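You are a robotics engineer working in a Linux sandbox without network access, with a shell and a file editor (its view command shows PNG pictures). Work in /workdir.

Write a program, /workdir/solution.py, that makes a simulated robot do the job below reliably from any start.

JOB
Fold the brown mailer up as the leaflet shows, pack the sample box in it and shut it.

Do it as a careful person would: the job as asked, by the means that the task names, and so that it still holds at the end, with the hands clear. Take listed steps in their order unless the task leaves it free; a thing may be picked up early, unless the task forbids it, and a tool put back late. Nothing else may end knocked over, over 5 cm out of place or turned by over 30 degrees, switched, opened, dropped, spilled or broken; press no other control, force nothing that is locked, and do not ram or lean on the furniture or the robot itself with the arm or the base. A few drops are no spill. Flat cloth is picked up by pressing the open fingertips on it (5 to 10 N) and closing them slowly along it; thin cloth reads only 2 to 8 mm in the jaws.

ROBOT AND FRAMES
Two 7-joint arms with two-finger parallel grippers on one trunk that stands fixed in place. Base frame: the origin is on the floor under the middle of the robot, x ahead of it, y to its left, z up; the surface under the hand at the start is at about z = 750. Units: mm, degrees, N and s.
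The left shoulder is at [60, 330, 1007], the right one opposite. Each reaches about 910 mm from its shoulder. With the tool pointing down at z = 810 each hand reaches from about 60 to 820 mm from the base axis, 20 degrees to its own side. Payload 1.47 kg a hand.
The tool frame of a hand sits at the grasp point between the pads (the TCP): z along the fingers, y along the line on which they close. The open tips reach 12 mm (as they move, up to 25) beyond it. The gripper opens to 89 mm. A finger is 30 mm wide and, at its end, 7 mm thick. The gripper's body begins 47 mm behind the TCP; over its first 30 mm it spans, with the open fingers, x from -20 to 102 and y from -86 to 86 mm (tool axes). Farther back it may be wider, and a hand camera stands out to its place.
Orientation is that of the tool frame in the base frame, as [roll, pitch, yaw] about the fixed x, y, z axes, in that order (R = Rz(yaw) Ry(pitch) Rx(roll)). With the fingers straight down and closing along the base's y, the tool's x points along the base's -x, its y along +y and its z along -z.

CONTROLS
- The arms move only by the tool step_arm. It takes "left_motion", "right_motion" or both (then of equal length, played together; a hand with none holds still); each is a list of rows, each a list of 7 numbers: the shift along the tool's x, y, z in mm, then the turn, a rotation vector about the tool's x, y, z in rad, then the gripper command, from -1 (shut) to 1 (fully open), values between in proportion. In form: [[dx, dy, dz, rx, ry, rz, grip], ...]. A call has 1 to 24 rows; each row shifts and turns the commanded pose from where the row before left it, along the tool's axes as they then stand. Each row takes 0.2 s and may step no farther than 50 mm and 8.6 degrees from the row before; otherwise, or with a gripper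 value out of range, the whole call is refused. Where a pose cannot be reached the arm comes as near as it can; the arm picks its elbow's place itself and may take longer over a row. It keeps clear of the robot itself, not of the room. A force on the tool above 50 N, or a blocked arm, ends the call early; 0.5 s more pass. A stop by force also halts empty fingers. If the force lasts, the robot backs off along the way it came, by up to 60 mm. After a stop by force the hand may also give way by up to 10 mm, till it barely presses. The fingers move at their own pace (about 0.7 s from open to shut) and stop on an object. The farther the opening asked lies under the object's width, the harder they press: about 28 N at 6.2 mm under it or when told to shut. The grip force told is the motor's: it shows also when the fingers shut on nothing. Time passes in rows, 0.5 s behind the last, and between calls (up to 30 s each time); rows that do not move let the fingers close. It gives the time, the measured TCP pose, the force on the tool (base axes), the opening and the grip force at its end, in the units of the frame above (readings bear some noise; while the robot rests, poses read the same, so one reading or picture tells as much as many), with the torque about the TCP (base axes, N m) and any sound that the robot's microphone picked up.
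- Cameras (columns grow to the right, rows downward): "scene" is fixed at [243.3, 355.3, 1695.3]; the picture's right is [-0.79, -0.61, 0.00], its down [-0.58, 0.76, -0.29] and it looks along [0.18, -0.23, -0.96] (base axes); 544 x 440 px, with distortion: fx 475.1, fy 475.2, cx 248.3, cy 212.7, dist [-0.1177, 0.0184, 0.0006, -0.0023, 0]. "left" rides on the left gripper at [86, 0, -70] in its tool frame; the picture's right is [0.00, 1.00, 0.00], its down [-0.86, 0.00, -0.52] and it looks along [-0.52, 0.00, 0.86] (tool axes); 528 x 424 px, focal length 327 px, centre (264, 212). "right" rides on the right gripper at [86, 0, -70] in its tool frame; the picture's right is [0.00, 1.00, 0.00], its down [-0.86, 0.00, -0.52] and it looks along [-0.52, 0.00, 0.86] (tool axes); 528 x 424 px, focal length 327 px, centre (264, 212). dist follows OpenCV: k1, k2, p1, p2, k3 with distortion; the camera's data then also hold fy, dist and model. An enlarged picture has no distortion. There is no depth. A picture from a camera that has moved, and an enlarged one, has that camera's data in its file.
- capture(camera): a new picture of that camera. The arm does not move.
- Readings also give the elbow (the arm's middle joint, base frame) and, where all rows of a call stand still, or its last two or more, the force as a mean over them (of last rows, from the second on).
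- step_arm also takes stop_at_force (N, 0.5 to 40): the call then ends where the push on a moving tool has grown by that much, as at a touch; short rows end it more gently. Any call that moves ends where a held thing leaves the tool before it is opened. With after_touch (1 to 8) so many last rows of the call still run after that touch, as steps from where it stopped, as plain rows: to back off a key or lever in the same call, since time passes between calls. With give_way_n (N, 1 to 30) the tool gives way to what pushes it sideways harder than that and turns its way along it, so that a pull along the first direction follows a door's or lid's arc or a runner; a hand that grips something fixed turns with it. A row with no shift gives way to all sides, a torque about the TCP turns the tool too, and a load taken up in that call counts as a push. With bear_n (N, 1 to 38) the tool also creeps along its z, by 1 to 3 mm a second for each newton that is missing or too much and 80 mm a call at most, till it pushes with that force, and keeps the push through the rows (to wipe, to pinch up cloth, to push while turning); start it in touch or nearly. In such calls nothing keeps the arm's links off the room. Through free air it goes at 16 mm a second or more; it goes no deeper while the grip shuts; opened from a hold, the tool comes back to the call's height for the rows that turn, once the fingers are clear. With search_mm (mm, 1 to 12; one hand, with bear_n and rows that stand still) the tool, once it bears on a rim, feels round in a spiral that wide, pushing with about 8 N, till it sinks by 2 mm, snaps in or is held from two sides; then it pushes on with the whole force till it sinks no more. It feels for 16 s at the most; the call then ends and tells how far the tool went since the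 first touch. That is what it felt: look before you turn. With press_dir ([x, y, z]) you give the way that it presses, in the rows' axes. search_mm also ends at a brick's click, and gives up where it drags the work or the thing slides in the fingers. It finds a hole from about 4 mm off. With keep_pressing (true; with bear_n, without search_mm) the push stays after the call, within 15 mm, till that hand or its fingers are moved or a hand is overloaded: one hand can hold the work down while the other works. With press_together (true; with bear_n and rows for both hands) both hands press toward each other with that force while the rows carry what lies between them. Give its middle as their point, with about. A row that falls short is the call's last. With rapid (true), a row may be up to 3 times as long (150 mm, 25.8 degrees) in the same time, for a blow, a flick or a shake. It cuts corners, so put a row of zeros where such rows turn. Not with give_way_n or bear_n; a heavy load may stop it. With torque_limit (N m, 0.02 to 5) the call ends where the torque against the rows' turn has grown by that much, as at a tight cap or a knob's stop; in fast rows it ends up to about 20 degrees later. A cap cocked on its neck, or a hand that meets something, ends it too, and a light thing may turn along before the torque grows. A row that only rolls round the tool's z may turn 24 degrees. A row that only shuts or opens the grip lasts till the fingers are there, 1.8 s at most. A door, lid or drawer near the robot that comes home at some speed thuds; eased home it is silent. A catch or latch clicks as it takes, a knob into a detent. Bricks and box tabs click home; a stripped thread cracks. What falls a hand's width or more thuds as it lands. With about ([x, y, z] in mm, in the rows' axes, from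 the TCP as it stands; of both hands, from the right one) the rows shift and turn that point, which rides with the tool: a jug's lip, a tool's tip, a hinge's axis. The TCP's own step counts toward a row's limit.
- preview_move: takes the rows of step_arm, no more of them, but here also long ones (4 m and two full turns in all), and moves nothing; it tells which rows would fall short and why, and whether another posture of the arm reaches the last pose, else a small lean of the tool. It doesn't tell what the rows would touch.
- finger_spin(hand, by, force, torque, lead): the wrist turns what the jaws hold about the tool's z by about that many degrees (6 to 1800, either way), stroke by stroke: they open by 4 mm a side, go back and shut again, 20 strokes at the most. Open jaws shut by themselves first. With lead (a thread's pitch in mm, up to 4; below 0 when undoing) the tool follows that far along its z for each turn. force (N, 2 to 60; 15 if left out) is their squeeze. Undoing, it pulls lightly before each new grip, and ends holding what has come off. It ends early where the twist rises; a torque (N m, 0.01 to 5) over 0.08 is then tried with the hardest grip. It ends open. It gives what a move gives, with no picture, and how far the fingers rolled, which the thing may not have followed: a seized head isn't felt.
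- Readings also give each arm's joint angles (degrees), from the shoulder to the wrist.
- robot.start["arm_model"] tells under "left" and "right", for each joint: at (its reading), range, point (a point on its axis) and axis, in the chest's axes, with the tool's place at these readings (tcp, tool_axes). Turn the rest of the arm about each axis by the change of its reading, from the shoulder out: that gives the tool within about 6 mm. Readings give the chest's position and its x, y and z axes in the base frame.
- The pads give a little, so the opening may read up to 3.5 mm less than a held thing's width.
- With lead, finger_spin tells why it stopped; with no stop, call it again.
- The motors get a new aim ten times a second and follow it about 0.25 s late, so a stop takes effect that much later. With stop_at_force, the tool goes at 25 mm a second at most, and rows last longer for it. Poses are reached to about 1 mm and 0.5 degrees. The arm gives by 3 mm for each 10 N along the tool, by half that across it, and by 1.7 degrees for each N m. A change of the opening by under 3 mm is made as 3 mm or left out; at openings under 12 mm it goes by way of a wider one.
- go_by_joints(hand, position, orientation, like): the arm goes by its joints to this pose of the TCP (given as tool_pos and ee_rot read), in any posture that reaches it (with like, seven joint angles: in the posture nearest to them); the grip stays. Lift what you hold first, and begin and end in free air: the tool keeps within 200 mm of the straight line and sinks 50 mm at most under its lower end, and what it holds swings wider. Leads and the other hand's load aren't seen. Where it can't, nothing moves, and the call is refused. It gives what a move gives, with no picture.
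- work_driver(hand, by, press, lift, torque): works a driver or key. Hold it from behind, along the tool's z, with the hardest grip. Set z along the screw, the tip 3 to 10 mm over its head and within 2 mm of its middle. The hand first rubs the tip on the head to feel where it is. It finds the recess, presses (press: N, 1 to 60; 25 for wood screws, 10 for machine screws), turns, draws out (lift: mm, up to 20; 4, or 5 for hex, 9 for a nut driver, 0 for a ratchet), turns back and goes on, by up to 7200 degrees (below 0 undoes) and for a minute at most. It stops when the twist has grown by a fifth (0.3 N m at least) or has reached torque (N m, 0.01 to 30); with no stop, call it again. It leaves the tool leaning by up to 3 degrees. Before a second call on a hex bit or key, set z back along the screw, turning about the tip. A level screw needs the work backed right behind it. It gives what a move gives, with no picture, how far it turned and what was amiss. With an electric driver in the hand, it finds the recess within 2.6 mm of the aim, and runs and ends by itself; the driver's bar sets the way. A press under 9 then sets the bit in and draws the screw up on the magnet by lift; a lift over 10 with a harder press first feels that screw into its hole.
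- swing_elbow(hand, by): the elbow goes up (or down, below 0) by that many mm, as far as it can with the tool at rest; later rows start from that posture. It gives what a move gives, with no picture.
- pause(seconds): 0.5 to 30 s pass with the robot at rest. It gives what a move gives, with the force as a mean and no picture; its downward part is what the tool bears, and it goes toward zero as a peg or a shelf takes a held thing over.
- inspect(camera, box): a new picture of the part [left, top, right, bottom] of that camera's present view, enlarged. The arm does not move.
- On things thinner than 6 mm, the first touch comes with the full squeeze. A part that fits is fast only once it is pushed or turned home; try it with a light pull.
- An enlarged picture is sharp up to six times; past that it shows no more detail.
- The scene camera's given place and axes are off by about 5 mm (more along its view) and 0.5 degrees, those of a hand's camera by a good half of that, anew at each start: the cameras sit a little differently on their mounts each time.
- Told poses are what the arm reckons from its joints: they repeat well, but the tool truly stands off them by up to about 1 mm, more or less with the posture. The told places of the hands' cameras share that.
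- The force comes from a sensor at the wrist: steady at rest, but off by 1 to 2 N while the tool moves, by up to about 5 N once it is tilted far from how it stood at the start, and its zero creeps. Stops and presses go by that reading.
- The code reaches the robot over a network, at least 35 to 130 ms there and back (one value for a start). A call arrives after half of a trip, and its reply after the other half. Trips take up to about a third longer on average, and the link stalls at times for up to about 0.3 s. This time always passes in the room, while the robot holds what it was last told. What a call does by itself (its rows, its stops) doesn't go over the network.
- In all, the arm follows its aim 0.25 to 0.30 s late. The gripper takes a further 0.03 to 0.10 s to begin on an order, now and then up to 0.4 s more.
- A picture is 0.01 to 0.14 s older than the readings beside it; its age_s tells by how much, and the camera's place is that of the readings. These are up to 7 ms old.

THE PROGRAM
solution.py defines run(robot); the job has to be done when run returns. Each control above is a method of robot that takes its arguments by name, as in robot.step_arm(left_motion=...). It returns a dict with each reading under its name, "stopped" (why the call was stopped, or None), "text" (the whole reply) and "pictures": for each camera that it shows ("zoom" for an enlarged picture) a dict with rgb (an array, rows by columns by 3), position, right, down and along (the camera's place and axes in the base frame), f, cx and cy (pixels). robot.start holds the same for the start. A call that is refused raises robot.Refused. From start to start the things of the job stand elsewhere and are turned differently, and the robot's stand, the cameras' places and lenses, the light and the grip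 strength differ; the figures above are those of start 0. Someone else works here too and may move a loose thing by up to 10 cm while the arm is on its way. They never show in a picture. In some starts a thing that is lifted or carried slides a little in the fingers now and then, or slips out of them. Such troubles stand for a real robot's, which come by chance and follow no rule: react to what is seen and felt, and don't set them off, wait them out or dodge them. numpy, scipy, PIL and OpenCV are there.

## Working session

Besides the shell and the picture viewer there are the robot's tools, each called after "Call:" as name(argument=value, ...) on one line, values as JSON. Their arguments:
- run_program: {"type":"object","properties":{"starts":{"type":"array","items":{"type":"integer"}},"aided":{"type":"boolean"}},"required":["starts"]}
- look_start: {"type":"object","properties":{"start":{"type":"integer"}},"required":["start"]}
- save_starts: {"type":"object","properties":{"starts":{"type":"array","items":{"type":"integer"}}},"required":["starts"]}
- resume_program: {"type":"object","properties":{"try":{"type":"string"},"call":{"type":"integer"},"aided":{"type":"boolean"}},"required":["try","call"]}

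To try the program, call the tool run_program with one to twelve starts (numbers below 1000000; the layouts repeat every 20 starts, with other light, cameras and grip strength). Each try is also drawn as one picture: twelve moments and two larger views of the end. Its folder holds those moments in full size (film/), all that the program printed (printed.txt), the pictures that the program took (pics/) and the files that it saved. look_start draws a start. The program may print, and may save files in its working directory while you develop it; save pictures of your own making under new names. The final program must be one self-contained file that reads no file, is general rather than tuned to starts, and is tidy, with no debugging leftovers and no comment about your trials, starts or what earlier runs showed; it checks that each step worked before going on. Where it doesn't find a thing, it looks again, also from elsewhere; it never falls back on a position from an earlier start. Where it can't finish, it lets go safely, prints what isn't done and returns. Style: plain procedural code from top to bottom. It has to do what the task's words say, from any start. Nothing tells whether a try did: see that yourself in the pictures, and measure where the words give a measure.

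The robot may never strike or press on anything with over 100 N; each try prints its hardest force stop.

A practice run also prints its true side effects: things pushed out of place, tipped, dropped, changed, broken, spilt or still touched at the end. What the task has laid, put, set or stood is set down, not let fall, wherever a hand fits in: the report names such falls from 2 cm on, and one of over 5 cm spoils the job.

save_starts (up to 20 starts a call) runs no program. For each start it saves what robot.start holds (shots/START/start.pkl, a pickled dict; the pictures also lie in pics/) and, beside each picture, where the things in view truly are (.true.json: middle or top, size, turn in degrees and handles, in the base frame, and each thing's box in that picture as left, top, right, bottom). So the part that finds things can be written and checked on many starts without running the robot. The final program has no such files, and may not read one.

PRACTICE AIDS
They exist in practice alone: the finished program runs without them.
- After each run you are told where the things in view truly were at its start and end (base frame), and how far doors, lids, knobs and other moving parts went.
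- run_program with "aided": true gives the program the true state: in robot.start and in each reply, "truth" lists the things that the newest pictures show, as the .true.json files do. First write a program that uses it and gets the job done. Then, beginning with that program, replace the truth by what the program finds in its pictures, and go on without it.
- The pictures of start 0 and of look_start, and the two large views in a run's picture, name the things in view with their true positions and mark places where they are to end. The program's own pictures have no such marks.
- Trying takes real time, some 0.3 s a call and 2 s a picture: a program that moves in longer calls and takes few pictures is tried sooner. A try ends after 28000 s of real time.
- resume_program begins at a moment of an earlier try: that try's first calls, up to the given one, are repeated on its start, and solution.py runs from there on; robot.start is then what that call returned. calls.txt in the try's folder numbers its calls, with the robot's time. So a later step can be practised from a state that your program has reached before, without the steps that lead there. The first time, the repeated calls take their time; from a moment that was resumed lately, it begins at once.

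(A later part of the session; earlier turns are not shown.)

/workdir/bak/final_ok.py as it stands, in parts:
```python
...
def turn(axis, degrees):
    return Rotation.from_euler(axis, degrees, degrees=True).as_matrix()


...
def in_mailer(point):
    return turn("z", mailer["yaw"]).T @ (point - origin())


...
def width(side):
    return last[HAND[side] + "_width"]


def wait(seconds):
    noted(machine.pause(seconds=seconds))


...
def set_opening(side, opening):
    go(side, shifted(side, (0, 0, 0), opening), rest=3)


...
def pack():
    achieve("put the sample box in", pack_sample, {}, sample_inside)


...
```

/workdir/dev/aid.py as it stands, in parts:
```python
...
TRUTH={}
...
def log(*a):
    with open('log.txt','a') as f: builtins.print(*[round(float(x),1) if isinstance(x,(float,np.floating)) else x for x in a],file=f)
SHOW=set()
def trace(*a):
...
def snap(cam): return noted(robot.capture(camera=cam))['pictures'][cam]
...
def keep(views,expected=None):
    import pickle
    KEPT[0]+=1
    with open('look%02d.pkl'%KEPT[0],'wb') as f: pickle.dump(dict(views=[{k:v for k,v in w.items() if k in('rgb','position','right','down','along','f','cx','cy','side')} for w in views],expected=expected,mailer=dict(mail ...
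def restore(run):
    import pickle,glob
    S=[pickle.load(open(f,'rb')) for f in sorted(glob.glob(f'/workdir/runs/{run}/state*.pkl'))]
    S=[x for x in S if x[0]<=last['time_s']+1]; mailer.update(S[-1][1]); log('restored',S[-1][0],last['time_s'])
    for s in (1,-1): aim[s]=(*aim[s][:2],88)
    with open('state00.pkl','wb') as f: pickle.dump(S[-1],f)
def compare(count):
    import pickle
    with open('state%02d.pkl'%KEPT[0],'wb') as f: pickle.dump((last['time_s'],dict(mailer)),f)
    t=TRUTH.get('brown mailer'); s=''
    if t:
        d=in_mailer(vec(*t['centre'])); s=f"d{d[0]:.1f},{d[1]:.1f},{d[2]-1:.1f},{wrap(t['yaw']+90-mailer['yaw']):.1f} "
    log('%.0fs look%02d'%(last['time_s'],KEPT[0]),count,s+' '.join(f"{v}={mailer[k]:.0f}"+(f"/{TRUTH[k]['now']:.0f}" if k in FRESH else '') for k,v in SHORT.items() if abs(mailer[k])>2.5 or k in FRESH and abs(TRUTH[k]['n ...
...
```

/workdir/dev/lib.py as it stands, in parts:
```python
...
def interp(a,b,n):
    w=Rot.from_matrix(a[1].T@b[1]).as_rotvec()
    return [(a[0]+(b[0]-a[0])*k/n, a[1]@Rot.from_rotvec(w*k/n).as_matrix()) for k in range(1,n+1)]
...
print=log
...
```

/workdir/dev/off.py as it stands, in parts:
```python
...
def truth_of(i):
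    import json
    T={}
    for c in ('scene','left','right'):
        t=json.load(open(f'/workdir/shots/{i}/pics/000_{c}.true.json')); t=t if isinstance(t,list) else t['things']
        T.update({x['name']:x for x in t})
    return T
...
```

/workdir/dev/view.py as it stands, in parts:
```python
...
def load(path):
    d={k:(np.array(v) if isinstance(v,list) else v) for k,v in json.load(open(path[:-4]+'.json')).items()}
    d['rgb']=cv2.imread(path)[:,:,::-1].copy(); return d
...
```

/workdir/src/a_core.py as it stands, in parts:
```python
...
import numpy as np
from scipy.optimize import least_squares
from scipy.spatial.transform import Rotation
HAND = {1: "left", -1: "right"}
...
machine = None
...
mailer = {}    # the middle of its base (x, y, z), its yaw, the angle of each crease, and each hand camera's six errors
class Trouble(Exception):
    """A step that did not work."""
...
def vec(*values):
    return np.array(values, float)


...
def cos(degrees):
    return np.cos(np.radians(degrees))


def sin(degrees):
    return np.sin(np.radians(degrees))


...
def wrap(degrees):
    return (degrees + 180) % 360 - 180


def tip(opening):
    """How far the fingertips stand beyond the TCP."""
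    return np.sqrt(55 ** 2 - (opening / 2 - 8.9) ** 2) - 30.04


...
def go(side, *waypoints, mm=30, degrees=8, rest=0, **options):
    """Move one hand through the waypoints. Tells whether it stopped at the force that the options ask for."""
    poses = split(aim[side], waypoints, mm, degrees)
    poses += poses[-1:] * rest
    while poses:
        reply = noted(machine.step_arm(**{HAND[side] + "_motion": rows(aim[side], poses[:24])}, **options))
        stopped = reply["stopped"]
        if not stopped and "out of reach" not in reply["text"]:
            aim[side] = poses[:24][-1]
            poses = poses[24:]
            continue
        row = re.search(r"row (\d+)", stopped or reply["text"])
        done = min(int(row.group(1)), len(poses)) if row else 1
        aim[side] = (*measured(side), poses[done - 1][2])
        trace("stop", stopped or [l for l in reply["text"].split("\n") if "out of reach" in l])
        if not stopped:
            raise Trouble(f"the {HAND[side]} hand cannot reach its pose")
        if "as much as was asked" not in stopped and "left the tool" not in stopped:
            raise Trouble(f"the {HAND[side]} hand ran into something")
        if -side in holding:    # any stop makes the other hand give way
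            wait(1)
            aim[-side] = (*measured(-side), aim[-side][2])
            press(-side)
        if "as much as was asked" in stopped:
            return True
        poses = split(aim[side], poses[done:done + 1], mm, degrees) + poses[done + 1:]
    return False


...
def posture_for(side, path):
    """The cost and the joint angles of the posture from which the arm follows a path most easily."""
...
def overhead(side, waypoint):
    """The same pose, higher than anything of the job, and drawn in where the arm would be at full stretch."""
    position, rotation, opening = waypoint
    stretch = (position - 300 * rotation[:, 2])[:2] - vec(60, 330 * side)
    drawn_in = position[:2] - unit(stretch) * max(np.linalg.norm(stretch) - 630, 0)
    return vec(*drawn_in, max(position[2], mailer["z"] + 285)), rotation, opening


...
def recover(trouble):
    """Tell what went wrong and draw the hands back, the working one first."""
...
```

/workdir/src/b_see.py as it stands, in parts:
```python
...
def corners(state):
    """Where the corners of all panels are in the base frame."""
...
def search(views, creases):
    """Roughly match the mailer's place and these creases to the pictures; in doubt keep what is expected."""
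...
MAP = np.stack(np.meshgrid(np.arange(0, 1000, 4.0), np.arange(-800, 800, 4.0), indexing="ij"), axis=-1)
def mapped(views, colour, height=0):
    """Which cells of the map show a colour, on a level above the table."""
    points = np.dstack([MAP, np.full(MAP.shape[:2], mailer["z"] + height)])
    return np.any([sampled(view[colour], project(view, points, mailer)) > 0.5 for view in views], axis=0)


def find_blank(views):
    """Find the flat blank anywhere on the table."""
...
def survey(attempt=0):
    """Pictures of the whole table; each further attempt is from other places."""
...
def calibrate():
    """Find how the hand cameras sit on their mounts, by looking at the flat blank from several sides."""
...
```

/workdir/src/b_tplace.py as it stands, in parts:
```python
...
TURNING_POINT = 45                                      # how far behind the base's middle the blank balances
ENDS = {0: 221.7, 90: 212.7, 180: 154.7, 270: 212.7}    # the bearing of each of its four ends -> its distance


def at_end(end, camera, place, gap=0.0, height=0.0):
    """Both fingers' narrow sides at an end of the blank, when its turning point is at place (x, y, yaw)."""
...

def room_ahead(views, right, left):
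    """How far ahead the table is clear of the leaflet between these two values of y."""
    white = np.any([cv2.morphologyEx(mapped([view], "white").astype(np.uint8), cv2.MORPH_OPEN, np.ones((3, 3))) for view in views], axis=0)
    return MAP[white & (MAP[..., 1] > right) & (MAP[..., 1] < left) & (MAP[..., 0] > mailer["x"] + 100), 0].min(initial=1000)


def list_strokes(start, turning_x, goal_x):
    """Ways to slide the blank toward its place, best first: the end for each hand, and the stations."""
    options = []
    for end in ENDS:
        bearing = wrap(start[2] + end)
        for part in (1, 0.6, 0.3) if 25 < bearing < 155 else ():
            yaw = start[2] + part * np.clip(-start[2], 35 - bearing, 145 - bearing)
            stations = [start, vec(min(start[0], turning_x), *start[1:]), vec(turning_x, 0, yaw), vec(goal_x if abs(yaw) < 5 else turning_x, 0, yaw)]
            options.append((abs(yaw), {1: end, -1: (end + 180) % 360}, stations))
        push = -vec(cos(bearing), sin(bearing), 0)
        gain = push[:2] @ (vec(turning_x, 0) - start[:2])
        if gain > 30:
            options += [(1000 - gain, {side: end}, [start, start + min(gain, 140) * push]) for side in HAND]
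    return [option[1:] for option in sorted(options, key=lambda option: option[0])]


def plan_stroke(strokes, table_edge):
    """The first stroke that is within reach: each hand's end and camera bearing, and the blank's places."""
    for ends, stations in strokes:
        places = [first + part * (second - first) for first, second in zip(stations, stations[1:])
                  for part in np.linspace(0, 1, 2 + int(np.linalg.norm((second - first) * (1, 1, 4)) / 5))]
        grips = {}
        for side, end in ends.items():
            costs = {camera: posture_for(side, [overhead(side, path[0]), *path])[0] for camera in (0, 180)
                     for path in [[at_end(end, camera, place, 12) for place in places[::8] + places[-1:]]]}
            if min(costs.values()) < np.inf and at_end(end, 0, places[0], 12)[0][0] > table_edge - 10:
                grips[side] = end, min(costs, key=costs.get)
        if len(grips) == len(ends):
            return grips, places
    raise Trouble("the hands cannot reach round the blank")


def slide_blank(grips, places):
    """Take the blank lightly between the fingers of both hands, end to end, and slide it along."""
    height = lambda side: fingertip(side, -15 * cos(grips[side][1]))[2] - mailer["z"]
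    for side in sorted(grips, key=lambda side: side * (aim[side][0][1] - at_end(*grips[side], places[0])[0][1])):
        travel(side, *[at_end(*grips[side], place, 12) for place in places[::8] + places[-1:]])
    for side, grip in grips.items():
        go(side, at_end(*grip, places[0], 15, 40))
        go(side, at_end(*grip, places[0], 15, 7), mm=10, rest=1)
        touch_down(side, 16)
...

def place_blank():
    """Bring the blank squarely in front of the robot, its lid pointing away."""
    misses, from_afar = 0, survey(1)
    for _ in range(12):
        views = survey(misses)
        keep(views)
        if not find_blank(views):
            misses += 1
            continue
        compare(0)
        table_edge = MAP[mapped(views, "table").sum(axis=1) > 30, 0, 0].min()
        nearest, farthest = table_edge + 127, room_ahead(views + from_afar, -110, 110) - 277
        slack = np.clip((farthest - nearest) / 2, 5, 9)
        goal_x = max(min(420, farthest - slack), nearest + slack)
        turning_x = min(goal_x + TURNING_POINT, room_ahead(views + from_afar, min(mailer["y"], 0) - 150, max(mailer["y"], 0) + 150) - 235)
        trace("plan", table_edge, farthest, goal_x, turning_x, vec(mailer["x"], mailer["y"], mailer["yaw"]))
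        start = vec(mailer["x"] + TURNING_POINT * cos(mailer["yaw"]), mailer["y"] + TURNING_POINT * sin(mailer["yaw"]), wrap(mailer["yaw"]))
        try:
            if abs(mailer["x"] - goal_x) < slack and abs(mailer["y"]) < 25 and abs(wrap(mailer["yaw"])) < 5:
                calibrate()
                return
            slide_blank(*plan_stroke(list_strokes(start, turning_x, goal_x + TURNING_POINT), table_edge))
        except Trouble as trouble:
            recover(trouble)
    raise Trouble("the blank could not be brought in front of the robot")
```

Call:
resume_program(try="070_start72", call=409, aided=true)

```text
start 72: the program ran to its end; ended at 895 s after 4 calls; force stops 0; side effects: pk mailer is still touched; pk mailer left side is still touched; pk mailer left inner is still touched; picture: runs/072_start72/film.png
truly, at the start (base frame, mm): brown mailer middle [429.0, 165.0, 751.0], turned -119.0 degrees; sample box middle [399.0, -215.0, 763.0], turned 121.0 degrees; brown mailer inside top [432.0, 163.0, 753.0], turned -119.0 degrees; brown mailer left outer wall middle [489.0, 275.0, 751.0], turned to -0.0 degrees (shut 90.0, open 0.0); brown mailer left wall top middle [504.0, 301.0, 751.0], turned to 0.0 degrees (shut 90.0, open 0.0); brown mailer left front ear middle [415.0, 310.0, 751.0], turned to -0.0 degrees (shut 90.0, open 0.0); brown mailer left inner wall middle [518.0, 326.0, 751.0], turned to 0.0 degrees (shut 90.0, open 0.0); brown mailer left back ear middle [558.0, 230.0, 751.0], turned to 0.0 degrees (shut 90.0, open 0.0); brown mailer front wall middle [356.0, 206.0, 751.0], turned to 0.0 degrees (shut 90.0, open 0.0); brown mailer back wall middle [501.0, 125.0, 751.0], turned to -0.0 degrees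 (shut 90.0, open 0.0); brown mailer right inner wall middle [339.0, 4.0, 751.0], turned to 0.0 degrees (shut 90.0, open 0.0); brown mailer right wall top middle [354.0, 30.0, 751.0], turned to 0.0 degrees (shut 90.0, open 0.0); brown mailer right back ear middle [442.0, 21.0, 751.0], turned to 0.0 degrees (shut 90.0, open 0.0); brown mailer left lid wing middle [625.0, 178.0, 751.0], turned to 0.0 degrees (shut 90.0, open 0.0); brown mailer right outer wall middle [368.0, 56.0, 751.0], turned to -0.0 degrees (shut 90.0, open 0.0); brown mailer right lid wing middle [522.0, -8.0, 751.0], turned to 0.0 degrees (shut 90.0, open 0.0)
truly, at the end (base frame, mm): brown mailer middle [385.0, -2.0, 751.0], turned -89.0 degrees; sample box middle [400.0, -410.0, 763.0], turned 90.0 degrees; brown mailer inside top [389.0, -2.0, 753.0], turned -89.0 degrees; brown mailer left wall top middle [383.0, 93.0, 806.0], turned to 73.9 degrees (shut 90.0, open 0.0); brown mailer left front ear middle [351.0, 92.0, 777.0], turned to 89.5 degrees (shut 90.0, open 0.0); brown mailer left inner wall middle [383.0, 86.0, 781.0], turned to 97.6 degrees (shut 90.0, open 0.0); brown mailer left outer wall middle [383.0, 96.0, 778.0], turned to 89.1 degrees (shut 90.0, open 0.0); brown mailer front wall middle [329.0, -3.0, 778.0], turned to 90.4 degrees (shut 90.0, open 0.0); brown mailer right front ear middle [355.0, -94.0, 776.0], turned to 97.9 degrees (shut 90.0, open 0.0); brown mailer back wall middle [442.0, -1.0, 778.0], turned to 87.8 degrees (shut 90.0, open 0.0); brown mailer right back ear middle [420.0, -94.0, 778.0], turned to 95.1 degrees (shut 90.0, open 0.0); brown mailer left lid wing middle [443.0, 105.0, 861.0], turned to 0.1 degrees (shut 90.0, open 0.0); brown mailer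 right outer wall middle [388.0, -127.0, 752.0], turned to 0.1 degrees (shut 90.0, open 0.0); brown mailer lid middle [445.0, -1.0, 859.0], turned to 0.4 degrees (shut 90.0, open 0.0); brown mailer right lid wing middle [448.0, -107.0, 861.0], turned to 0.1 degrees (shut 90.0, open 0.0); brown mailer right inner wall middle [389.0, -186.0, 752.0], turned to 0.5 degrees (shut 90.0, open 0.0)
truly, parts that move: brown mailer left outer wall turns from 90 (shut) to 0 (open) degrees: -0 at the start, -0 to 90.5 on the way, 89.1 at the end; brown mailer left wall top turns from 90 (shut) to 0 (open) degrees: 0 at the start, 0 to 98.7 on the way, 73.9 at the end; brown mailer left front ear turns from 90 (shut) to 0 (open) degrees: -0 at the start, -0 to 94.2 on the way, 89.5 at the end; brown mailer left inner wall turns from 90 (shut) to 0 (open) degrees: 0 at the start, 0 to 97.6 on the way, 97.6 at the end; brown mailer left back ear turns from 90 (shut) to 0 (open) degrees: 0 at the start, 0 to 92.9 on the way, 89.4 at the end; brown mailer front wall turns from 90 (shut) to 0 (open) degrees: 0 at the start, 0 to 90.6 on the way, 90.4 at the end; brown mailer back wall turns from 90 (shut) to 0 (open) degrees: -0 at the start, -0 to 87.8 on the way, 87.8 at the end; brown mailer right inner wall turns from 90 (shut) to 0 (open) degrees: 0 at the start, 0 to 0.5 on the way, 0.5 at the end
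```

```bash
cd /workdir; cat $(ls -d runs/* | tail -1)/log.txt | cut -c1-260
```

```text
restored 772.6 889.7
892s row None 18.8 3.2 [363.   88.5 792.4] [366.  -20.2 775.8] [385.0, -2.0, 751.0] d2,-0,-0,-1|lO=89 lW=82 lI=85|L-1.0,-0.4,-2.9 R0.5,1.8,23.2
893s row None 16.5 6.2 [363.1  89.5 794.4] [366.  -20.2 775.8] [385.0, -2.0, 751.0] d2,-0,-0,-1|lO=89 lW=78 lI=91|L0.8,-1.7,-5.8 R0.6,1.7,23.2
894s row None 15.2 4.8 [363.3  90.2 796.2] [366.  -20.2 775.8] [385.0, -2.0, 751.0] d2,-0,-0,-1|lO=89 lW=75 lI=95|L-1.0,-1.4,-4.7 R0.5,1.8,23.2
895s row None 14.5 5.6 [363.1  90.7 797.4] [366.  -20.2 775.8] [385.0, -2.0, 751.0] d2,-0,-0,-1|lO=89 lW=74 lI=98|L0.4,-2.9,-5.9 R0.7,1.6,23.5
```

```bash
cd /workdir; python - <<'E'
def sub(p,a,b):
    s=open(p).read(); assert s.count(a)==1,(p,a,s.count(a)); open(p,'w').write(s.replace(a,b))
sub('src/a_core.py','''    poses += poses[-1:] * rest
    while poses:''','''    poses += poses[-1:] * rest
    jolts = 0
    while poses:''')
sub('src/a_core.py','''        if "as much as was asked" not in stopped and "left the tool" not in stopped:
            raise Trouble(f"the {HAND[side]} hand ran into something")
''','''        if "as much as was asked" not in stopped and "left the tool" not in stopped:
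            jolts += 1
            if jolts > 1 or f"({HAND[side]} hand)" in stopped or -side not in holding:    # a holding hand may be jolted once
                raise Trouble(f"the {HAND[side]} hand ran into something")
''')
E
nproc; cat > /tmp/lay.py <<'E'
exec(open('/workdir/dev/off.py').read())
E_=pickle.load(open('dev/edges.pkl','rb'))
for i in range(20):
    T=truth_of(i); m=T['brown mailer']; s=T.get('sample box'); l=T.get('leaflet')
    st=dict(mailer,x=m['centre'][0],y=m['centre'][1],yaw=wrap(m['yaw']+90)); C=corners(st)
    print(i,'edge',E_[i],'m',m['centre'][:2],round(st['yaw']),'x-e %.0f'%(m['centre'][0]-E_[i]),'span x-e %.0f %.0f'%(C[:,0].min()-E_[i],C[:,0].max()-E_[i]),'y %.0f %.0f'%(C[:,1].min(),C[:,1].max()),'s',s and s['centre'][:2],'leaf',l and (l['centre'][0]-E_[i],l['centre'][1],l['yaw']))
E
python /tmp/lay.py
```

```text
2
0 edge 192.0 m [398.0, 281.0] -3 x-e 206 span x-e 91 475 y 66 496 s [438.0, -57.0] leaf None
1 edge 254.0 m [370.0, 182.0] 3 x-e 116 span x-e 1 385 y -33 397 s [372.0, -116.0] leaf None
2 edge 244.0 m [349.0, 30.0] -1 x-e 105 span x-e -6 373 y -183 243 s [508.0, -224.0] leaf None
3 edge 300.0 m [466.0, 36.0] 26 x-e 166 span x-e 17 433 y -175 247 s [401.0, -293.0] leaf None
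4 edge 300.0 m [469.0, 116.0] 30 x-e 169 span x-e 15 432 y -91 329 s [531.0, -179.0] leaf None
5 edge 208.0 m [377.0, 111.0] 71 x-e 169 span x-e -46 384 y -29 383 s [356.0, -122.0] leaf None
6 edge 200.0 m [360.0, 218.0] 39 x-e 160 span x-e -12 410 y 23 445 s [530.0, -97.0] leaf None
7 edge 298.0 m [503.0, 19.0] 46 x-e 205 span x-e 19 440 y -163 259 s [392.0, -195.0] leaf None
8 edge 194.0 m [426.0, 170.0] -48 x-e 232 span x-e 42 462 y -74 348 s [314.0, -115.0] leaf None
9 edge 304.0 m [459.0, 78.0] -21 x-e 155 span x-e 12 425 y -136 292 s [510.0, -204.0] leaf None
10 edge 242.0 m [356.0, 41.0] 3 x-e 114 span x-e -1 383 y -174 256 s [395.0, -272.0] leaf None
11 edge 234.0 m [417.0, 338.0] -25 x-e 183 span x-e 35 451 y 126 550 s [350.0, -27.0] leaf None
12 edge 244.0 m [429.0, 166.0] -29 x-e 185 span x-e 33 449 y -45 374 s [399.0, -214.0] leaf None
13 edge 212.0 m [385.0, 144.0] 73 x-e 173 span x-e -42 388 y 7 417 s [545.0, -68.0] leaf None
14 edge 204.0 m [452.0, 137.0] -145 x-e 248 span x-e -9 410 y -84 338 s [297.0, -151.0] leaf None
15 edge 286.0 m [548.0, 136.0] 55 x-e 262 span x-e 61 483 y -26 393 s [529.0, -91.0] leaf None
16 edge 308.0 m [513.0, 147.0] -116 x-e 205 span x-e -6 416 y -120 296 s [508.0, -210.0] leaf None
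17 edge 348.0 m [570.0, 117.0] 46 x-e 222 span x-e 36 457 y -65 357 s [571.0, -208.0] leaf None
18 edge 348.0 m [593.0, 237.0] 64 x-e 245 span x-e 34 456 y 88 504 s [523.0, -159.0] leaf None
19 edge 234.0 m [460.0, 231.0] 81 x-e 226 span x-e 10 442 y 107 504 s [445.0, -5.0] leaf None
```

```bash
cd /workdir; cat > /tmp/lay.py <<'E'
exec(open('/workdir/dev/off.py').read())
import re
E_=pickle.load(open('dev/edges.pkl','rb'))
L={}
for f in sorted(glob.glob('runs/0[5-7][0-9]_*/look*.pkl')):
    i=int(re.search(r'start(\d+)',f).group(1))%20
    if i in L: continue
    d=pickle.load(open(f,'rb'))
    if 'leaflet' in d['truth']: L[i]=d['truth']['leaflet']
pickle.dump(L,open('dev/leaflets.pkl','wb'))
def foot(t):
    c=np.array(t['centre'][:2]); yaw=t['yaw']; a=vec(cos(yaw),sin(yaw)); n=vec(-a[1],a[0]); n*=-np.sign(n[0])
    return c+n*t['size'][1]/2+np.linspace(-210,210,43)[:,None]*a
for i in sorted(L):
    T=truth_of(i); m=T['brown mailer']; l=L[i]
    st=dict(mailer,x=m['centre'][0],y=m['centre'][1],yaw=wrap(m['yaw']+90)); C=corners(st)[:,:2]
    F=foot(l)
    print(i,'leaf x-e %.0f y %.0f (dy %.0f) yaw %.0f'%(l['centre'][0]-E_[i],l['centre'][1],l['centre'][1]-m['centre'][1],l['yaw']+90),l['size'],'clear %.0f'%np.linalg.norm(C[:,None]-F,axis=-1).min())
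E
python /tmp/lay.py; sed -n 1,40p dev/coll.py | cut -c1-200
```

```text
0 leaf x-e 582 y 170 (dy -111) yaw -1 [420.0, 193.0, 265.0] clear 14
2 leaf x-e 552 y 73 (dy 43) yaw -10 [420.0, 193.0, 265.0] clear 63
3 leaf x-e 538 y 99 (dy 63) yaw 12 [420.0, 193.0, 265.0] clear 7
5 leaf x-e 545 y 37 (dy -74) yaw 2 [420.0, 193.0, 265.0] clear 63
6 leaf x-e 553 y 149 (dy -69) yaw -6 [420.0, 193.0, 265.0] clear 64
7 leaf x-e 558 y 122 (dy 103) yaw 7 [420.0, 193.0, 265.0] clear 17
8 leaf x-e 563 y 130 (dy -40) yaw 1 [420.0, 193.0, 265.0] clear 5
9 leaf x-e 533 y 172 (dy 94) yaw 9 [420.0, 193.0, 265.0] clear 28
10 leaf x-e 566 y 123 (dy 82) yaw 5 [420.0, 193.0, 265.0] clear 92
11 leaf x-e 582 y 338 (dy 0) yaw -3 [420.0, 193.0, 265.0] clear 32
12 leaf x-e 538 y 47 (dy -119) yaw -11 [420.0, 193.0, 265.0] clear 2
13 leaf x-e 549 y 176 (dy 32) yaw -2 [420.0, 193.0, 265.0] clear 62
14 leaf x-e 549 y 166 (dy 29) yaw 7 [420.0, 193.0, 265.0] clear 54
15 leaf x-e 586 y 312 (dy 176) yaw -3 [420.0, 193.0, 265.0] clear 5
16 leaf x-e 530 y 123 (dy -24) yaw 9 [420.0, 193.0, 265.0] clear 20
17 leaf x-e 556 y 77 (dy -40) yaw -3 [420.0, 193.0, 265.0] clear 11
18 leaf x-e 560 y 178 (dy -59) yaw 1 [420.0, 193.0, 265.0] clear 9
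19 leaf x-e 560 y 227 (dy -4) yaw 7 [420.0, 193.0, 265.0] clear 19
import sys; sys.path.insert(0,'/workdir/dev')
from lib import *
import builtins; print=builtins.print
def mir(p): return [(u,-v) for u,v in p][::-1]
def sym(p): return p+mir(p)
PAN={'base':(None,None,sym([(-56.5,98),(56.5,98)])),
 'F':('base',('u',-56.5,1),sym([(-109.7,95.5),(-56.5,95.5)])),
 'B':('base',('u',56.5,-1),sym([(56.5,95.5),(110,95.5)])),
 'Lid':('B',('u',110,-1),sym([(110,88),(219.5,88)])),
 'T':('Lid',('u',219.5,-1),sym([(219.5,82.8),(245,82.8),(260,76),(266.7,60)]))}
ear=[(3.3,94.5),(3.3,143.7),(7.3,147.7),(35.5,147.7),(49.5,123),(51,94.5)]
for s,c in ((1,'l'),(-1,'r')):
    f=(lambda p:p) if s>0 else mir
    PAN[c+'FE']=('F',('v',94.5*s,s),f([(-56.5-a,v) for a,v in ear]))
    PAN[c+'BE']=('B',('v',94.5*s,s),f([(56.5+a,v) for a,v in ear]))
    PAN[c+'O']=('base',('v',98*s,s),f([(-58.2,98),(-58.2,151.5),(58.2,151.5),(58.2,98)]))
    PAN[c+'W']=(c+'O',('v',151.5*s,s),f([(-54.2,151.5),(-54.2,158),(54.2,158),(54.2,151.5)]))
    PAN[c+'I']=(c+'W',('v',158*s,s),f([(-54,158),(-51,209.7),(-40,212.7),(40,212.7),(51,209.7),(54,158)]))
    PAN[c+'G']=('Lid',('v',87*s,s),f([(112.5,87),(114,93),(124,109),(137,120),(159,131.3),(198,131.3),(213,87)]))
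def frames(ang):
    F={}
    for k,(par,h,poly) in PAN.items():
        if par is None: F[k]=(A(0,0,0),np.eye(3)); continue
        t,R=F[par]; a=ang.get(k,0)*h[2]
        r=Ry(a) if h[0]=='u' else Rx(a); c=A(h[1],0,1.4) if h[0]=='u' else A(0,h[1],1.4)
        F[k]=(t+R@(c-r@c),R@r)
    return F
def boxpts(x,y,z,s=3):
    g=[np.linspace(a,b,max(2,int(abs(b-a)/s)+1)) for a,b in (x,y,z)]
    P=np.stack(np.meshgrid(*g,indexing='ij'),-1); m=np.ones(P.shape[:3],bool); m[1:-1,1:-1,1:-1]=False
    return P[m]
def bar(a,b,r,hx):
    out=[]
    for t in np.linspace(0,1,12):
        c=a+(b-a)*t
        for th in np.linspace(0,2*np.pi,12,endpoint=False):
            for x in np.linspace(-hx,hx,7): out.append((x,c[0]+r*np.cos(th),c[1]+r*np.sin(th)))
    return np.array(out)
import functools
@functools.lru_cache(None)
```

```bash
cd /workdir; cat > dev/mc.py <<'E'
exec(open('/workdir/dev/off.py').read())
import sys
rng=np.random.default_rng(int(sys.argv[1])); N=int(sys.argv[2])
def hand_points(w):
    o=w[2]/2+7; t=tip(w[2])
    P=[(x,y,t) for x in(-15,15) for y in(-o,o)]+[(x,y,-37) for x in(-20,20) for y in(-75,75)]+[(109,y,z) for y in(-13,13) for z in(-68,-100)]+[(-58,y,-85) for y in(-30,30)]
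    return w[0]+np.array(P)@w[1].T
def run_one():
    while True:
        e=rng.uniform(190,350); y=rng.uniform(15,340); yaw=rng.uniform(-180,180); x=e+rng.uniform(100,270)
        lc=vec(e+rng.uniform(530,586),y+rng.uniform(-120,180)); ly=rng.uniform(-12,12); n=vec(cos(ly),sin(ly)); a=vec(-n[1],n[0]); f=lc-96.5*n
        def depth(P):   # how deep into the leaflet (neg = clear)
            d=(P[:,:2]-f)@n-(P[:,2]-750)*0.5; s=np.abs((P[:,:2]-f)@a)-210
            return np.minimum(d,-s).max()
        mailer.update(x=x,y=y,yaw=yaw); C=corners(mailer)
        if C[:,0].min()>e-46 and depth(C)<-2 and x<620: break
    F=f+np.linspace(-210,210,100)[:,None]*a
    room=lambda r,l: F[(F[:,1]>r)&(F[:,1]<l),0].min(initial=1000)+6
    out=f'e{e:.0f} x{x:.0f} y{y:.0f} yaw{yaw:.0f}:'; worst=-99; worstb=-99; n_=0
    for k in range(10):
        nearest,farthest=e+127,room(-110,110)-277
        slack=np.clip((farthest-nearest)/2,5,9); goal=max(min(420,farthest-slack),nearest+slack)
        tx=min(goal+45,room(min(mailer['y'],0)-150,max(mailer['y'],0)+150)-235)
        if abs(mailer['x']-goal)<slack and abs(mailer['y'])<25 and abs(wrap(mailer['yaw']))<5: break
        start=vec(mailer['x']+45*cos(mailer['yaw']),mailer['y']+45*sin(mailer['yaw']),wrap(mailer['yaw']))
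        try: grips,places=PLAN(start,tx,goal+45,e,depth)
        except Trouble as t: return 'FAIL '+out+' '+str(t)
        n_+=1; out+=' '+'/'.join(f'{HAND[s][0]}{g[0]}' for s,g in grips.items())
        for i,p in enumerate(places):
            for s,g in grips.items(): worst=max(worst,depth(hand_points(at_end(*g,p,15 if i==0 else 0))))
            mailer.update(x=p[0]-45*cos(p[2]),y=p[1]-45*sin(p[2]),yaw=p[2]); worstb=max(worstb,depth(corners(mailer)))
    else: return 'LOOP '+out
    return ('HIT ' if worst>-3 or worstb>0 else 'ok ')+out+f' n={n_} hand {worst:.0f} blank {worstb:.0f}'
PLAN=lambda start,tx,gx,e,depth: plan_stroke(list_strokes(start,tx,gx),e)
for i in range(N): print(run_one(),flush=True)
E
(OMP_NUM_THREADS=1 timeout 560 python dev/mc.py 1 200 > /tmp/mc1.txt & OMP_NUM_THREADS=1 timeout 560 python dev/mc.py 2 200 > /tmp/mc2.txt; wait); cat /tmp/mc[12].txt | cut -d' ' -f1 | sort | uniq -c; grep -hv ^ok /tmp/mc[12].txt | head -50; cat /tmp/mc[12].txt | grep -o "n=[0-9]*" | sort | uniq -c
```

```text
     44 HIT
    356 ok
HIT e235 x498 y173 yaw173: l270/r90 l0/r180 l90/r270 n=3 hand 12 blank -4
HIT e337 x549 y284 yaw139: l270/r90 l0/r180 l90/r270 n=3 hand 10 blank -19
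HIT e301 x561 y286 yaw-51: l90/r270 n=1 hand 11 blank -11
HIT e266 x409 y140 yaw41: l0/r180 l90/r270 n=2 hand 2 blank -20
HIT e242 x460 y248 yaw-65: l90/r270 n=1 hand 27 blank -44
HIT e343 x565 y42 yaw-67: l180/r0 l90/r270 n=2 hand 10 blank -8
HIT e241 x470 y259 yaw-51: l90/r270 n=1 hand 20 blank -3
HIT e215 x438 y309 yaw154: l270/r90 l0/r180 l90/r270 n=3 hand 27 blank -10
HIT e209 x474 y92 yaw-159: l270/r90 l180/r0 l90/r270 n=3 hand 5 blank -14
HIT e293 x528 y105 yaw55: l90/r270 n=1 hand 3 blank -15
HIT e257 x517 y116 yaw55: l90/r270 n=1 hand 25 blank -12
HIT e297 x519 y157 yaw-154: l270/r90 l180/r0 l90/r270 n=3 hand -1 blank -15
HIT e207 x323 y62 yaw32: l0/r180 l90/r270 n=2 hand 15 blank -12
HIT e208 x430 y210 yaw110: l0/r180 l90/r270 n=2 hand 2 blank -11
HIT e196 x463 y281 yaw172: l270/r90 l0/r180 l90/r270 n=3 hand -3 blank -5
HIT e334 x548 y287 yaw117: l270/r90 l0/r180 l90/r270 n=3 hand 15 blank -57
HIT e242 x505 y317 yaw151: l270/r90 l0/r180 l90/r270 n=3 hand 17 blank -11
HIT e197 x377 y148 yaw68: l0/r180 l90/r270 n=2 hand 3 blank -17
HIT e202 x441 y97 yaw119: l0/r180 l90/r270 n=2 hand 7 blank -17
HIT e199 x394 y104 yaw57: l0/r180 l90/r270 n=2 hand 7 blank -15
HIT e207 x421 y16 yaw146: l270/r90 l0/r180 l90/r270 n=3 hand 21 blank -6
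HIT e346 x570 y127 yaw62: l0/r180 l90/r270 n=2 hand 3 blank -3
HIT e253 x507 y290 yaw130: l270/r90 l0/r180 l90/r270 n=3 hand 24 blank -4
HIT e224 x470 y337 yaw-46: l90/r270 n=1 hand 14 blank -19
HIT e215 x463 y86 yaw79: l0/r180 l90/r270 n=2 hand 5 blank -22
HIT e193 x462 y319 yaw175: l270/r90 l0/r180 l90/r270 n=3 hand 1 blank -29
HIT e229 x485 y313 yaw-63: l90/r270 n=1 hand 53 blank -10
HIT e195 x369 y255 yaw105: l0/r180 l90/r270 n=2 hand 5 blank -11
HIT e194 x458 y248 yaw165: l270/r90 l0/r180 l90/r270 n=3 hand 7 blank -32
HIT e249 x491 y210 yaw172: l270/r90 l0/r180 l90/r270 n=3 hand 22 blank -7
HIT e246 x512 y106 yaw-58: l90/r270 n=1 hand 15 blank -21
HIT e211 x411 y113 yaw81: l0/r180 l90/r270 n=2 hand 9 blank -9
HIT e278 x469 y189 yaw64: l0/r180 l90/r270 n=2 hand -2 blank -23
HIT e213 x427 y309 yaw52: l0/r180 l90/r270 n=2 hand 2 blank -22
HIT e199 x468 y337 yaw158: l270/r90 l0/r180 l90/r270 n=3 hand 24 blank -6
HIT e296 x554 y37 yaw177: l270/r90 l0/r180 l90/r270 n=3 hand -3 blank -23
HIT e256 x451 y307 yaw136: l270/r90 l0/r180 l90/r270 n=3 hand 17 blank -18
HIT e211 x401 y34 yaw75: l0/r180 l90/r270 n=2 hand 9 blank -11
HIT e248 x457 y142 yaw142: l270/r90 l0/r180 l90/r270 n=3 hand 17 blank -11
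HIT e328 x590 y244 yaw114: l0 l0/r180 l90/r270 n=3 hand -93 blank 36
HIT e239 x485 y326 yaw156: l270/r90 l0/r180 l90/r270 n=3 hand 4 blank -20
HIT e222 x456 y227 yaw72: l0/r180 l90/r270 n=2 hand 3 blank -15
HIT e221 x403 y85 yaw58: l0/r180 l90/r270 n=2 hand -3 blank -10
HIT e220 x437 y82 yaw-63: l90/r270 n=1 hand 5 blank -22
    126 n=1
    212 n=2
     62 n=3
```

```bash
cd /workdir; python - <<'E'
p='src/b_tplace.py'; s=open(p).read()
def sub(a,b):
    global s
    assert s.count(a)==1,(a,s.count(a)); s=s.replace(a,b)
sub(s[s.index('def room_ahead'):s.index('def list_strokes')],'''def leaflet_foot(views, table_edge):
    """For each y of the map, how far ahead the table is clear of the leaflet."""
    white = np.any([cv2.morphologyEx(mapped([view], "white").astype(np.uint8), cv2.MORPH_OPEN, np.ones((3, 3))) for view in views], axis=0)
    return minimum_filter1d(np.where(white & (MAP[..., 0] > table_edge + 330), MAP[..., 0], 1000).min(axis=0), 7)


def clearance(points, foot):
    """How far the nearest of some points stays from the leaflet, which leans back from its foot."""
    return (np.interp(points[:, 1], MAP[0, :, 1], foot) + 0.45 * (points[:, 2] - mailer["z"]) - points[:, 0]).min()


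''')
sub('''ENDS = {0: 221.7, 90: 212.7, 180: 154.7, 270: 212.7}    # the bearing of each of its four ends -> its distance
''','''ENDS = {0: 221.7, 90: 212.7, 180: 154.7, 270: 212.7}    # the bearing of each of its four ends -> its distance
HAND_OUTLINE = vec(*[(x * 15, y * 34, 18) for x in (-1, 1) for y in (-1, 1)],
                   *[(x * 20, y * 75, -37) for x in (-1, 1) for y in (-1, 1)], (109, 0, -68), (-58, 0, -85))
''')
sub(s[s.index('def plan_stroke'):s.index('def slide_blank')],'''def grip_cost(side, end, camera, places, table_edge, foot):
    """How awkward it is for a hand to follow an end of the blank; infinite if it cannot, or would meet the leaflet."""
    path = [at_end(end, camera, place, 6 if number else 15) for number, place in enumerate(places)]
    if path[0][0][0] < table_edge - 10 or min(clearance(position + HAND_OUTLINE @ rotation.T, foot) for position, rotation, _ in path) < 12:
        return np.inf
    return posture_for(side, [overhead(side, path[0]), *path])[0]


def plan_stroke(strokes, table_edge, foot):
    """The first stroke that is within reach and spares the leaflet: each hand's end and camera bearing, and the blank's places."""
    for ends, stations in strokes:
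        places = [first + part * (second - first) for first, second in zip(stations, stations[1:])
                  for part in np.linspace(0, 1, 2 + int(np.linalg.norm((second - first) * (1, 1, 4)) / 5))]
        some = places[::8] + places[-1:]
        gaps = [clearance(corners({**mailer, "x": x - TURNING_POINT * cos(yaw), "y": y - TURNING_POINT * sin(yaw), "yaw": yaw}), foot) for x, y, yaw in some]
        if min(gaps) < min(gaps[0], 5) - 3:
            continue
        grips = {}
        for side, end in ends.items():
            cost, camera = min((grip_cost(side, end, camera, some, table_edge, foot), camera) for camera in (0, 180))
            if cost < np.inf:
                grips[side] = end, camera
        if len(grips) == len(ends):
            return grips, places
    raise Trouble("the hands cannot reach round the blank")


''')
sub(s[s.index('def place_blank'):],'''def choose_place(table_edge, foot):
    """The x at which the blank is to lie and by how much it may be off, and the x at which there is room to turn it."""
    room = lambda right, left: foot[(MAP[0, :, 1] > right) & (MAP[0, :, 1] < left)].min()
    nearest, farthest = table_edge + 127, room(-100, 100) - 277
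    slack = np.clip((farthest - nearest) / 2, 5, 9)
    goal_x = max(min(420, farthest - slack), nearest + slack)
    return goal_x, slack, min(goal_x + TURNING_POINT, room(min(mailer["y"], 0) - 150, max(mailer["y"], 0) + 150) - 245)


def place_blank():
    """Bring the blank squarely in front of the robot, its lid pointing away."""
    misses, from_afar = 0, survey(1)
    for _ in range(12):
        views = survey(misses)
        keep(views)
        if not find_blank(views):
            misses += 1
            continue
        compare(0)
        table_edge = MAP[mapped(views, "table").sum(axis=1) > 30, 0, 0].min()
        foot = leaflet_foot(views + from_afar, table_edge)
        goal_x, slack, turning_x = choose_place(table_edge, foot)
        trace("plan", table_edge, foot[175:226].min(), goal_x, turning_x, vec(mailer["x"], mailer["y"], mailer["yaw"]))
        start = vec(mailer["x"] + TURNING_POINT * cos(mailer["yaw"]), mailer["y"] + TURNING_POINT * sin(mailer["yaw"]), wrap(mailer["yaw"]))
        try:
            if abs(mailer["x"] - goal_x) < slack and abs(mailer["y"]) < 25 and abs(wrap(mailer["yaw"])) < 5:
                calibrate()
                return
            slide_blank(*plan_stroke(list_strokes(start, turning_x, goal_x + TURNING_POINT), table_edge, foot))
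        except Trouble as trouble:
            recover(trouble)
    raise Trouble("the blank could not be brought in front of the robot")
''')
open(p,'w').write(s)
p='src/a_core.py'; s=open(p).read()
sub('from scipy.optimize','from scipy.ndimage import minimum_filter1d\nfrom scipy.optimize')
open(p,'w').write(s)
p='dev/mc.py'; s=open(p).read()
sub(s[s.index('    F=f+np'):s.index("    out=f'e")],'''    F=f+np.linspace(-210,210,100)[:,None]*a
    foot=minimum_filter1d(np.interp(MAP[0,:,1],F[:,1],F[:,0]+rng.uniform(1,12),1000,1000),7)
''')
sub(s[s.index('        nearest,farthest'):s.index("        if abs(mailer['x']-goal)")],'''        goal,slack,tx=choose_place(e,foot)
''')
sub("PLAN(start,tx,goal+45,e,depth)","plan_stroke(list_strokes(start,tx,goal+45),e,foot)")
sub("+out+' '+str(t)","+out+f' at {start} clear {-depth(corners(mailer)):.0f} tx {tx:.0f} goal {goal:.0f}'")
open(p,'w').write(s)
E
cat > dev/mcrun <<'E'
#!/bin/bash
cd /workdir; (OMP_NUM_THREADS=1 timeout 560 python dev/mc.py 1 ${1:-200} > /tmp/mc1.txt & OMP_NUM_THREADS=1 timeout 560 python dev/mc.py 2 ${1:-200} > /tmp/mc2.txt; wait); cat /tmp/mc[12].txt | cut -d' ' -f1 | sort | uniq -c; grep -hv ^ok /tmp/mc[12].txt | head -30; cat /tmp/mc[12].txt | grep -o "n=[0-9]*" | sort | uniq -c; echo single $(cat /tmp/mc[12].txt | grep -cE " [lr][0-9]+ ")
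E
chmod +x dev/mcrun; dev/mcrun
```

```text
      9 FAIL
      1 HIT
    390 ok
HIT e343 x557 y325 yaw107: l0 l0/r180 l90/r270 n=3 hand -72 blank 1
FAIL e300 x549 y296 yaw129: at [520.1 331.2 129.1] clear 3 tx 481 goal 436
FAIL e297 x532 y309 yaw132: at [501.8 342.  132.1] clear 15 tx 478 goal 433
FAIL e214 x422 y162 yaw136: l270 at [302.6 102.9 136.2] clear 134 tx 410 goal 369
FAIL e337 x462 y196 yaw-35: l90 at [424.9  66.2 -35.4] clear 168 tx 518 goal 473
FAIL e219 x437 y120 yaw134: at [405.9 152.  134.4] clear 2 tx 378 goal 359
FAIL e349 x598 y232 yaw153: l270/r90 l270/r90 at [528.    0.  138.9] clear 32 tx 528 goal 485
FAIL e285 x552 y259 yaw121: at [528.8 297.  121.3] clear 13 tx 466 goal 421
FAIL e320 x566 y174 yaw136: at [534.2 205.4 135.7] clear 10 tx 501 goal 456
FAIL e293 x559 y197 yaw133: at [528.2 230.1 133.2] clear 28 tx 474 goal 429
    114 n=1
    220 n=2
     52 n=3
      5 n=4
single 5
```

```bash
cd /workdir; cat > /tmp/t.py <<'E'
exec(open('/workdir/dev/off.py').read())
print(machine.start['arm_model']['left']['range'])
for start in ([405.9,152.,134.4],[520.1,331.2,129.1],[501.8,342,132.1],[528.8,297,121.3],[534.2,205.4,135.7],[528,0,138.9],[302.6,102.9,136.2]):
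    start=vec(*start); print(start)
    for side,end in ((1,0),(-1,180)):
        for cam in (0,180):
            w=at_end(end,cam,start,15)
            print('  ',side,cam,w[0],'pose %.0f'%posture_for(side,[w,w])[0],'with overhead %.0f'%posture_for(side,[overhead(side,w),w])[0], 'stroke',['%.0f'%posture_for(side,[overhead(side,w),*[at_end(end,cam,start+k*vec(0,-start[1],-d),6) for k in np.linspace(0,1,8)]])[0] for d in (100,60,30)])
E
python /tmp/t.py
```

```text
[[-175.0, 175.0], [-116.0, 118.0], [-175.0, 175.0], [-3.0, 181.0], [-175.0, 175.0], [-95.0, 178.0], [-175.0, 175.0]]
[405.9 152.  134.4]
   1 0 [230.3 331.3 772.6] pose inf with overhead inf stroke ['inf', 'inf', 'inf']
   1 180 [230.3 331.3 772.6] pose inf with overhead inf stroke ['inf', 'inf', 'inf']
   -1 0 [534.6  20.6 772.6] pose 0 with overhead 9 stroke ['50', '33', '21']
   -1 180 [534.6  20.6 772.6] pose 0 with overhead 11 stroke ['43', '34', '23']
[520.1 331.2 129.1]
   1 0 [361.9 525.9 772.6] pose 0 with overhead 14 stroke ['52', '32', '30']
   1 180 [361.9 525.9 772.6] pose 0 with overhead 16 stroke ['47', '31', '26']
   -1 0 [636.1 188.5 772.6] pose inf with overhead inf stroke ['inf', 'inf', 'inf']
   -1 180 [636.1 188.5 772.6] pose inf with overhead inf stroke ['inf', 'inf', 'inf']
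[501.8 342.  132.1]
   1 0 [333.6 528.2 772.6] pose 0 with overhead 15 stroke ['51', '31', '32']
   1 180 [333.6 528.2 772.6] pose 0 with overhead 17 stroke ['46', '31', '27']
   -1 0 [625.1 205.5 772.6] pose inf with overhead inf stroke ['inf', 'inf', 'inf']
   -1 180 [625.1 205.5 772.6] pose inf with overhead inf stroke ['inf', 'inf', 'inf']
[528.8 297.  121.3]
   1 0 [398.4 511.4 772.6] pose 0 with overhead 14 stroke ['inf', '33', '24']
   1 180 [398.4 511.4 772.6] pose 0 with overhead 16 stroke ['inf', '32', '25']
   -1 0 [624.4 139.8 772.6] pose inf with overhead inf stroke ['inf', 'inf', 'inf']
   -1 180 [624.4 139.8 772.6] pose inf with overhead inf stroke ['inf', 'inf', 'inf']
[534.2 205.4 135.7]
   1 0 [354.6 380.6 772.6] pose 6 with overhead 23 stroke ['58', '42', '33']
   1 180 [354.6 380.6 772.6] pose 4 with overhead 19 stroke ['50', '35', '26']
   -1 0 [665.8  76.9 772.6] pose inf with overhead inf stroke ['inf', 'inf', 'inf']
   -1 180 [665.8  76.9 772.6] pose inf with overhead inf stroke ['inf', 'inf', 'inf']
[528.    0.  138.9]
   1 0 [338.9 164.9 772.6] pose 4 with overhead 20 stroke ['113', '99', '88']
   1 180 [338.9 164.9 772.6] pose 0 with overhead 13 stroke ['48', '33', '23']
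   -1 0 [ 666.6 -120.9  772.6] pose 0 with overhead 10 stroke ['40', '28', '19']
   -1 180 [ 666.6 -120.9  772.6] pose 0 with overhead 10 stroke ['39', '28', '19']
[302.6 102.9 136.2]
   1 0 [121.5 276.6 772.6] pose inf with overhead inf stroke ['inf', 'inf', 'inf']
   1 180 [121.5 276.6 772.6] pose inf with overhead inf stroke ['inf', 'inf', 'inf']
   -1 0 [435.3 -24.4 772.6] pose 0 with overhead 9 stroke ['inf', '57', '20']
   -1 180 [435.3 -24.4 772.6] pose 0 with overhead 15 stroke ['76', '62', '26']
```

```bash
cd /workdir; python - <<'E'
p='src/b_tplace.py'; s=open(p).read()
def sub(a,b):
    global s
    assert s.count(a)==1,(a,s.count(a)); s=s.replace(a,b)
sub('''        gain = push[:2] @ (vec(turning_x, 0) - start[:2])
''','''        weighted = push[:2] * (5, 1)    # there is less room along x than along y
        gain = weighted @ (vec(turning_x, 0) - start[:2]) / (weighted @ push[:2])
''')
sub('''    if path[0][0][0] < table_edge - 10 or min(clearance(position + HAND_OUTLINE @ rotation.T, foot) for position, rotation, _ in path) < 12:
''','''    outlines = [position + HAND_OUTLINE @ rotation.T for position, rotation, _ in path]
    if outlines[0][:4, 0].max() < table_edge + 8 or clearance(np.vstack(outlines), foot) < margin:
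''')
sub('def grip_cost(side, end, camera, places, table_edge, foot):','def grip_cost(side, end, camera, places, table_edge, foot, margin):')
sub('''    for ends, stations in strokes:
''','''    for margin, (ends, stations) in itertools.product((12, 4, -8), strokes):
''')
sub('some, table_edge, foot), camera)','some, table_edge, foot, margin), camera)')
sub('if min(gaps) < min(gaps[0], 5) - 3:','if min(gaps) < min(gaps[0] - 3, margin - 10):')
open(p,'w').write(s)
p='src/a_core.py'; s=open(p).read()
sub('import re\n','import itertools\nimport re\n')
open(p,'w').write(s)
E
dev/mcrun
```

```text
      5 FAIL
      3 HIT
    392 ok
HIT e343 x557 y325 yaw107: l0 l0/r180 l90/r270 n=3 hand -72 blank 1
FAIL e300 x549 y296 yaw129: at [520.1 331.2 129.1] clear 3 tx 481 goal 436
FAIL e297 x532 y309 yaw132: at [501.8 342.  132.1] clear 15 tx 478 goal 433
FAIL e214 x422 y162 yaw136: r0 at [437.9 146.3 136.2] clear -0 tx 410 goal 369
HIT e219 x437 y120 yaw134: l270/r90 l0/r180 l90/r270 n=3 hand 1 blank -2
FAIL e285 x552 y259 yaw121: l0 at [551.5 259.7 121.3] clear -10 tx 466 goal 421
FAIL e320 x566 y174 yaw136: at [534.2 205.4 135.7] clear 10 tx 501 goal 456
HIT e293 x559 y197 yaw133: l270/r90 l0/r180 l90/r270 n=3 hand 1 blank -28
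    125 n=1
    216 n=2
     51 n=3
      3 n=4
single 3
```

```bash
cd /workdir; sed -i 's/itertools.product((12, 4, -8), strokes)/itertools.product((12, 2, -10, -24), strokes)/; s/min(gaps\[0\] - 3, margin - 10)/min(gaps[0] - 4, 2)/' src/b_tplace.py; dev/mcrun
```

```text
      8 HIT
    392 ok
HIT e343 x557 y325 yaw107: l0 l0/r180 l90/r270 n=3 hand -72 blank 1
HIT e300 x549 y296 yaw129: l270/r90 l0/r180 l90/r270 n=3 hand 24 blank -3
HIT e297 x532 y309 yaw132: l270/r90 l0/r180 l90/r270 n=3 hand 21 blank -15
HIT e214 x422 y162 yaw136: r0 l270/r90 l0/r180 l90/r270 n=4 hand 23 blank 0
HIT e219 x437 y120 yaw134: l270/r90 l0/r180 l90/r270 n=3 hand 11 blank -2
HIT e285 x552 y259 yaw121: l270/r90 l0/r180 l90/r270 n=3 hand 19 blank -13
HIT e320 x566 y174 yaw136: l270/r90 l0/r180 l90/r270 n=3 hand 12 blank -10
HIT e293 x559 y197 yaw133: l270/r90 l0/r180 l90/r270 n=3 hand 1 blank -28
    125 n=1
    216 n=2
     55 n=3
      4 n=4
single 2
```

```bash
cd /workdir; dev/at 070_start92; grep -n "STEP put\|look1[6-9]" runs/070_start92/log.txt | cut -c1-60; cat > dev/drop.py <<'E'
restore('070_start92'); SHOW.add('Lid')
g=globals(); real=g['carry_sample']; state=[0]
def fake(sample,way):
    if state[0]: return real(sample,way)
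    state[0]=1
    _go=g['go']
    def go2(side,*w,**k):
        q=in_mailer(w[0][0])
        if side==-1 and 47<width(-1)<55 and abs(q[1])<5 and abs(q[0]+35)<3:
            _go(-1,(w[0][0]+turn('z',mailer['yaw'])@vec(0,V,0),*w[0][1:]),mm=15); set_opening(-1,60); wait(1); snap('scene'); snap('right')
            log('dropped',TRUTH['sample box']); g['go']=_go; raise Trouble('dropped')
        return _go(side,*w,**k)
    g['go']=go2
    real(sample,way)
g['carry_sample']=fake
try: pack()
except Trouble as t: log('TROUBLE',t)
log('end',TRUTH['sample box'])
E
(echo "V=-120"; cat dev/drop.py) | dev/mk
```

```text
/workdir/runs/070_start92 01:43 02:78 04:139 05:162 06:177 07:211 08:244 09:279 10:316 11:347 12:400 13:456 14:485 15:512 16:541 17:572 18:615
80:1226s look16 488 d0.8,-0.7,-0.3,-0.8 F=90 B=90 Lid=-37 T=
81:1226s STEP put the sample box in d1,-1,-0,-1|T=62 lO=90 l
86:1276s look17 485 d0.3,-0.5,-0.3,-0.9 F=90 B=90 Lid=-37 T=
93:1380s look18 359 d-0.5,-3.5,-0.3,0.2 F=90 B=90 Lid=98/91 
```

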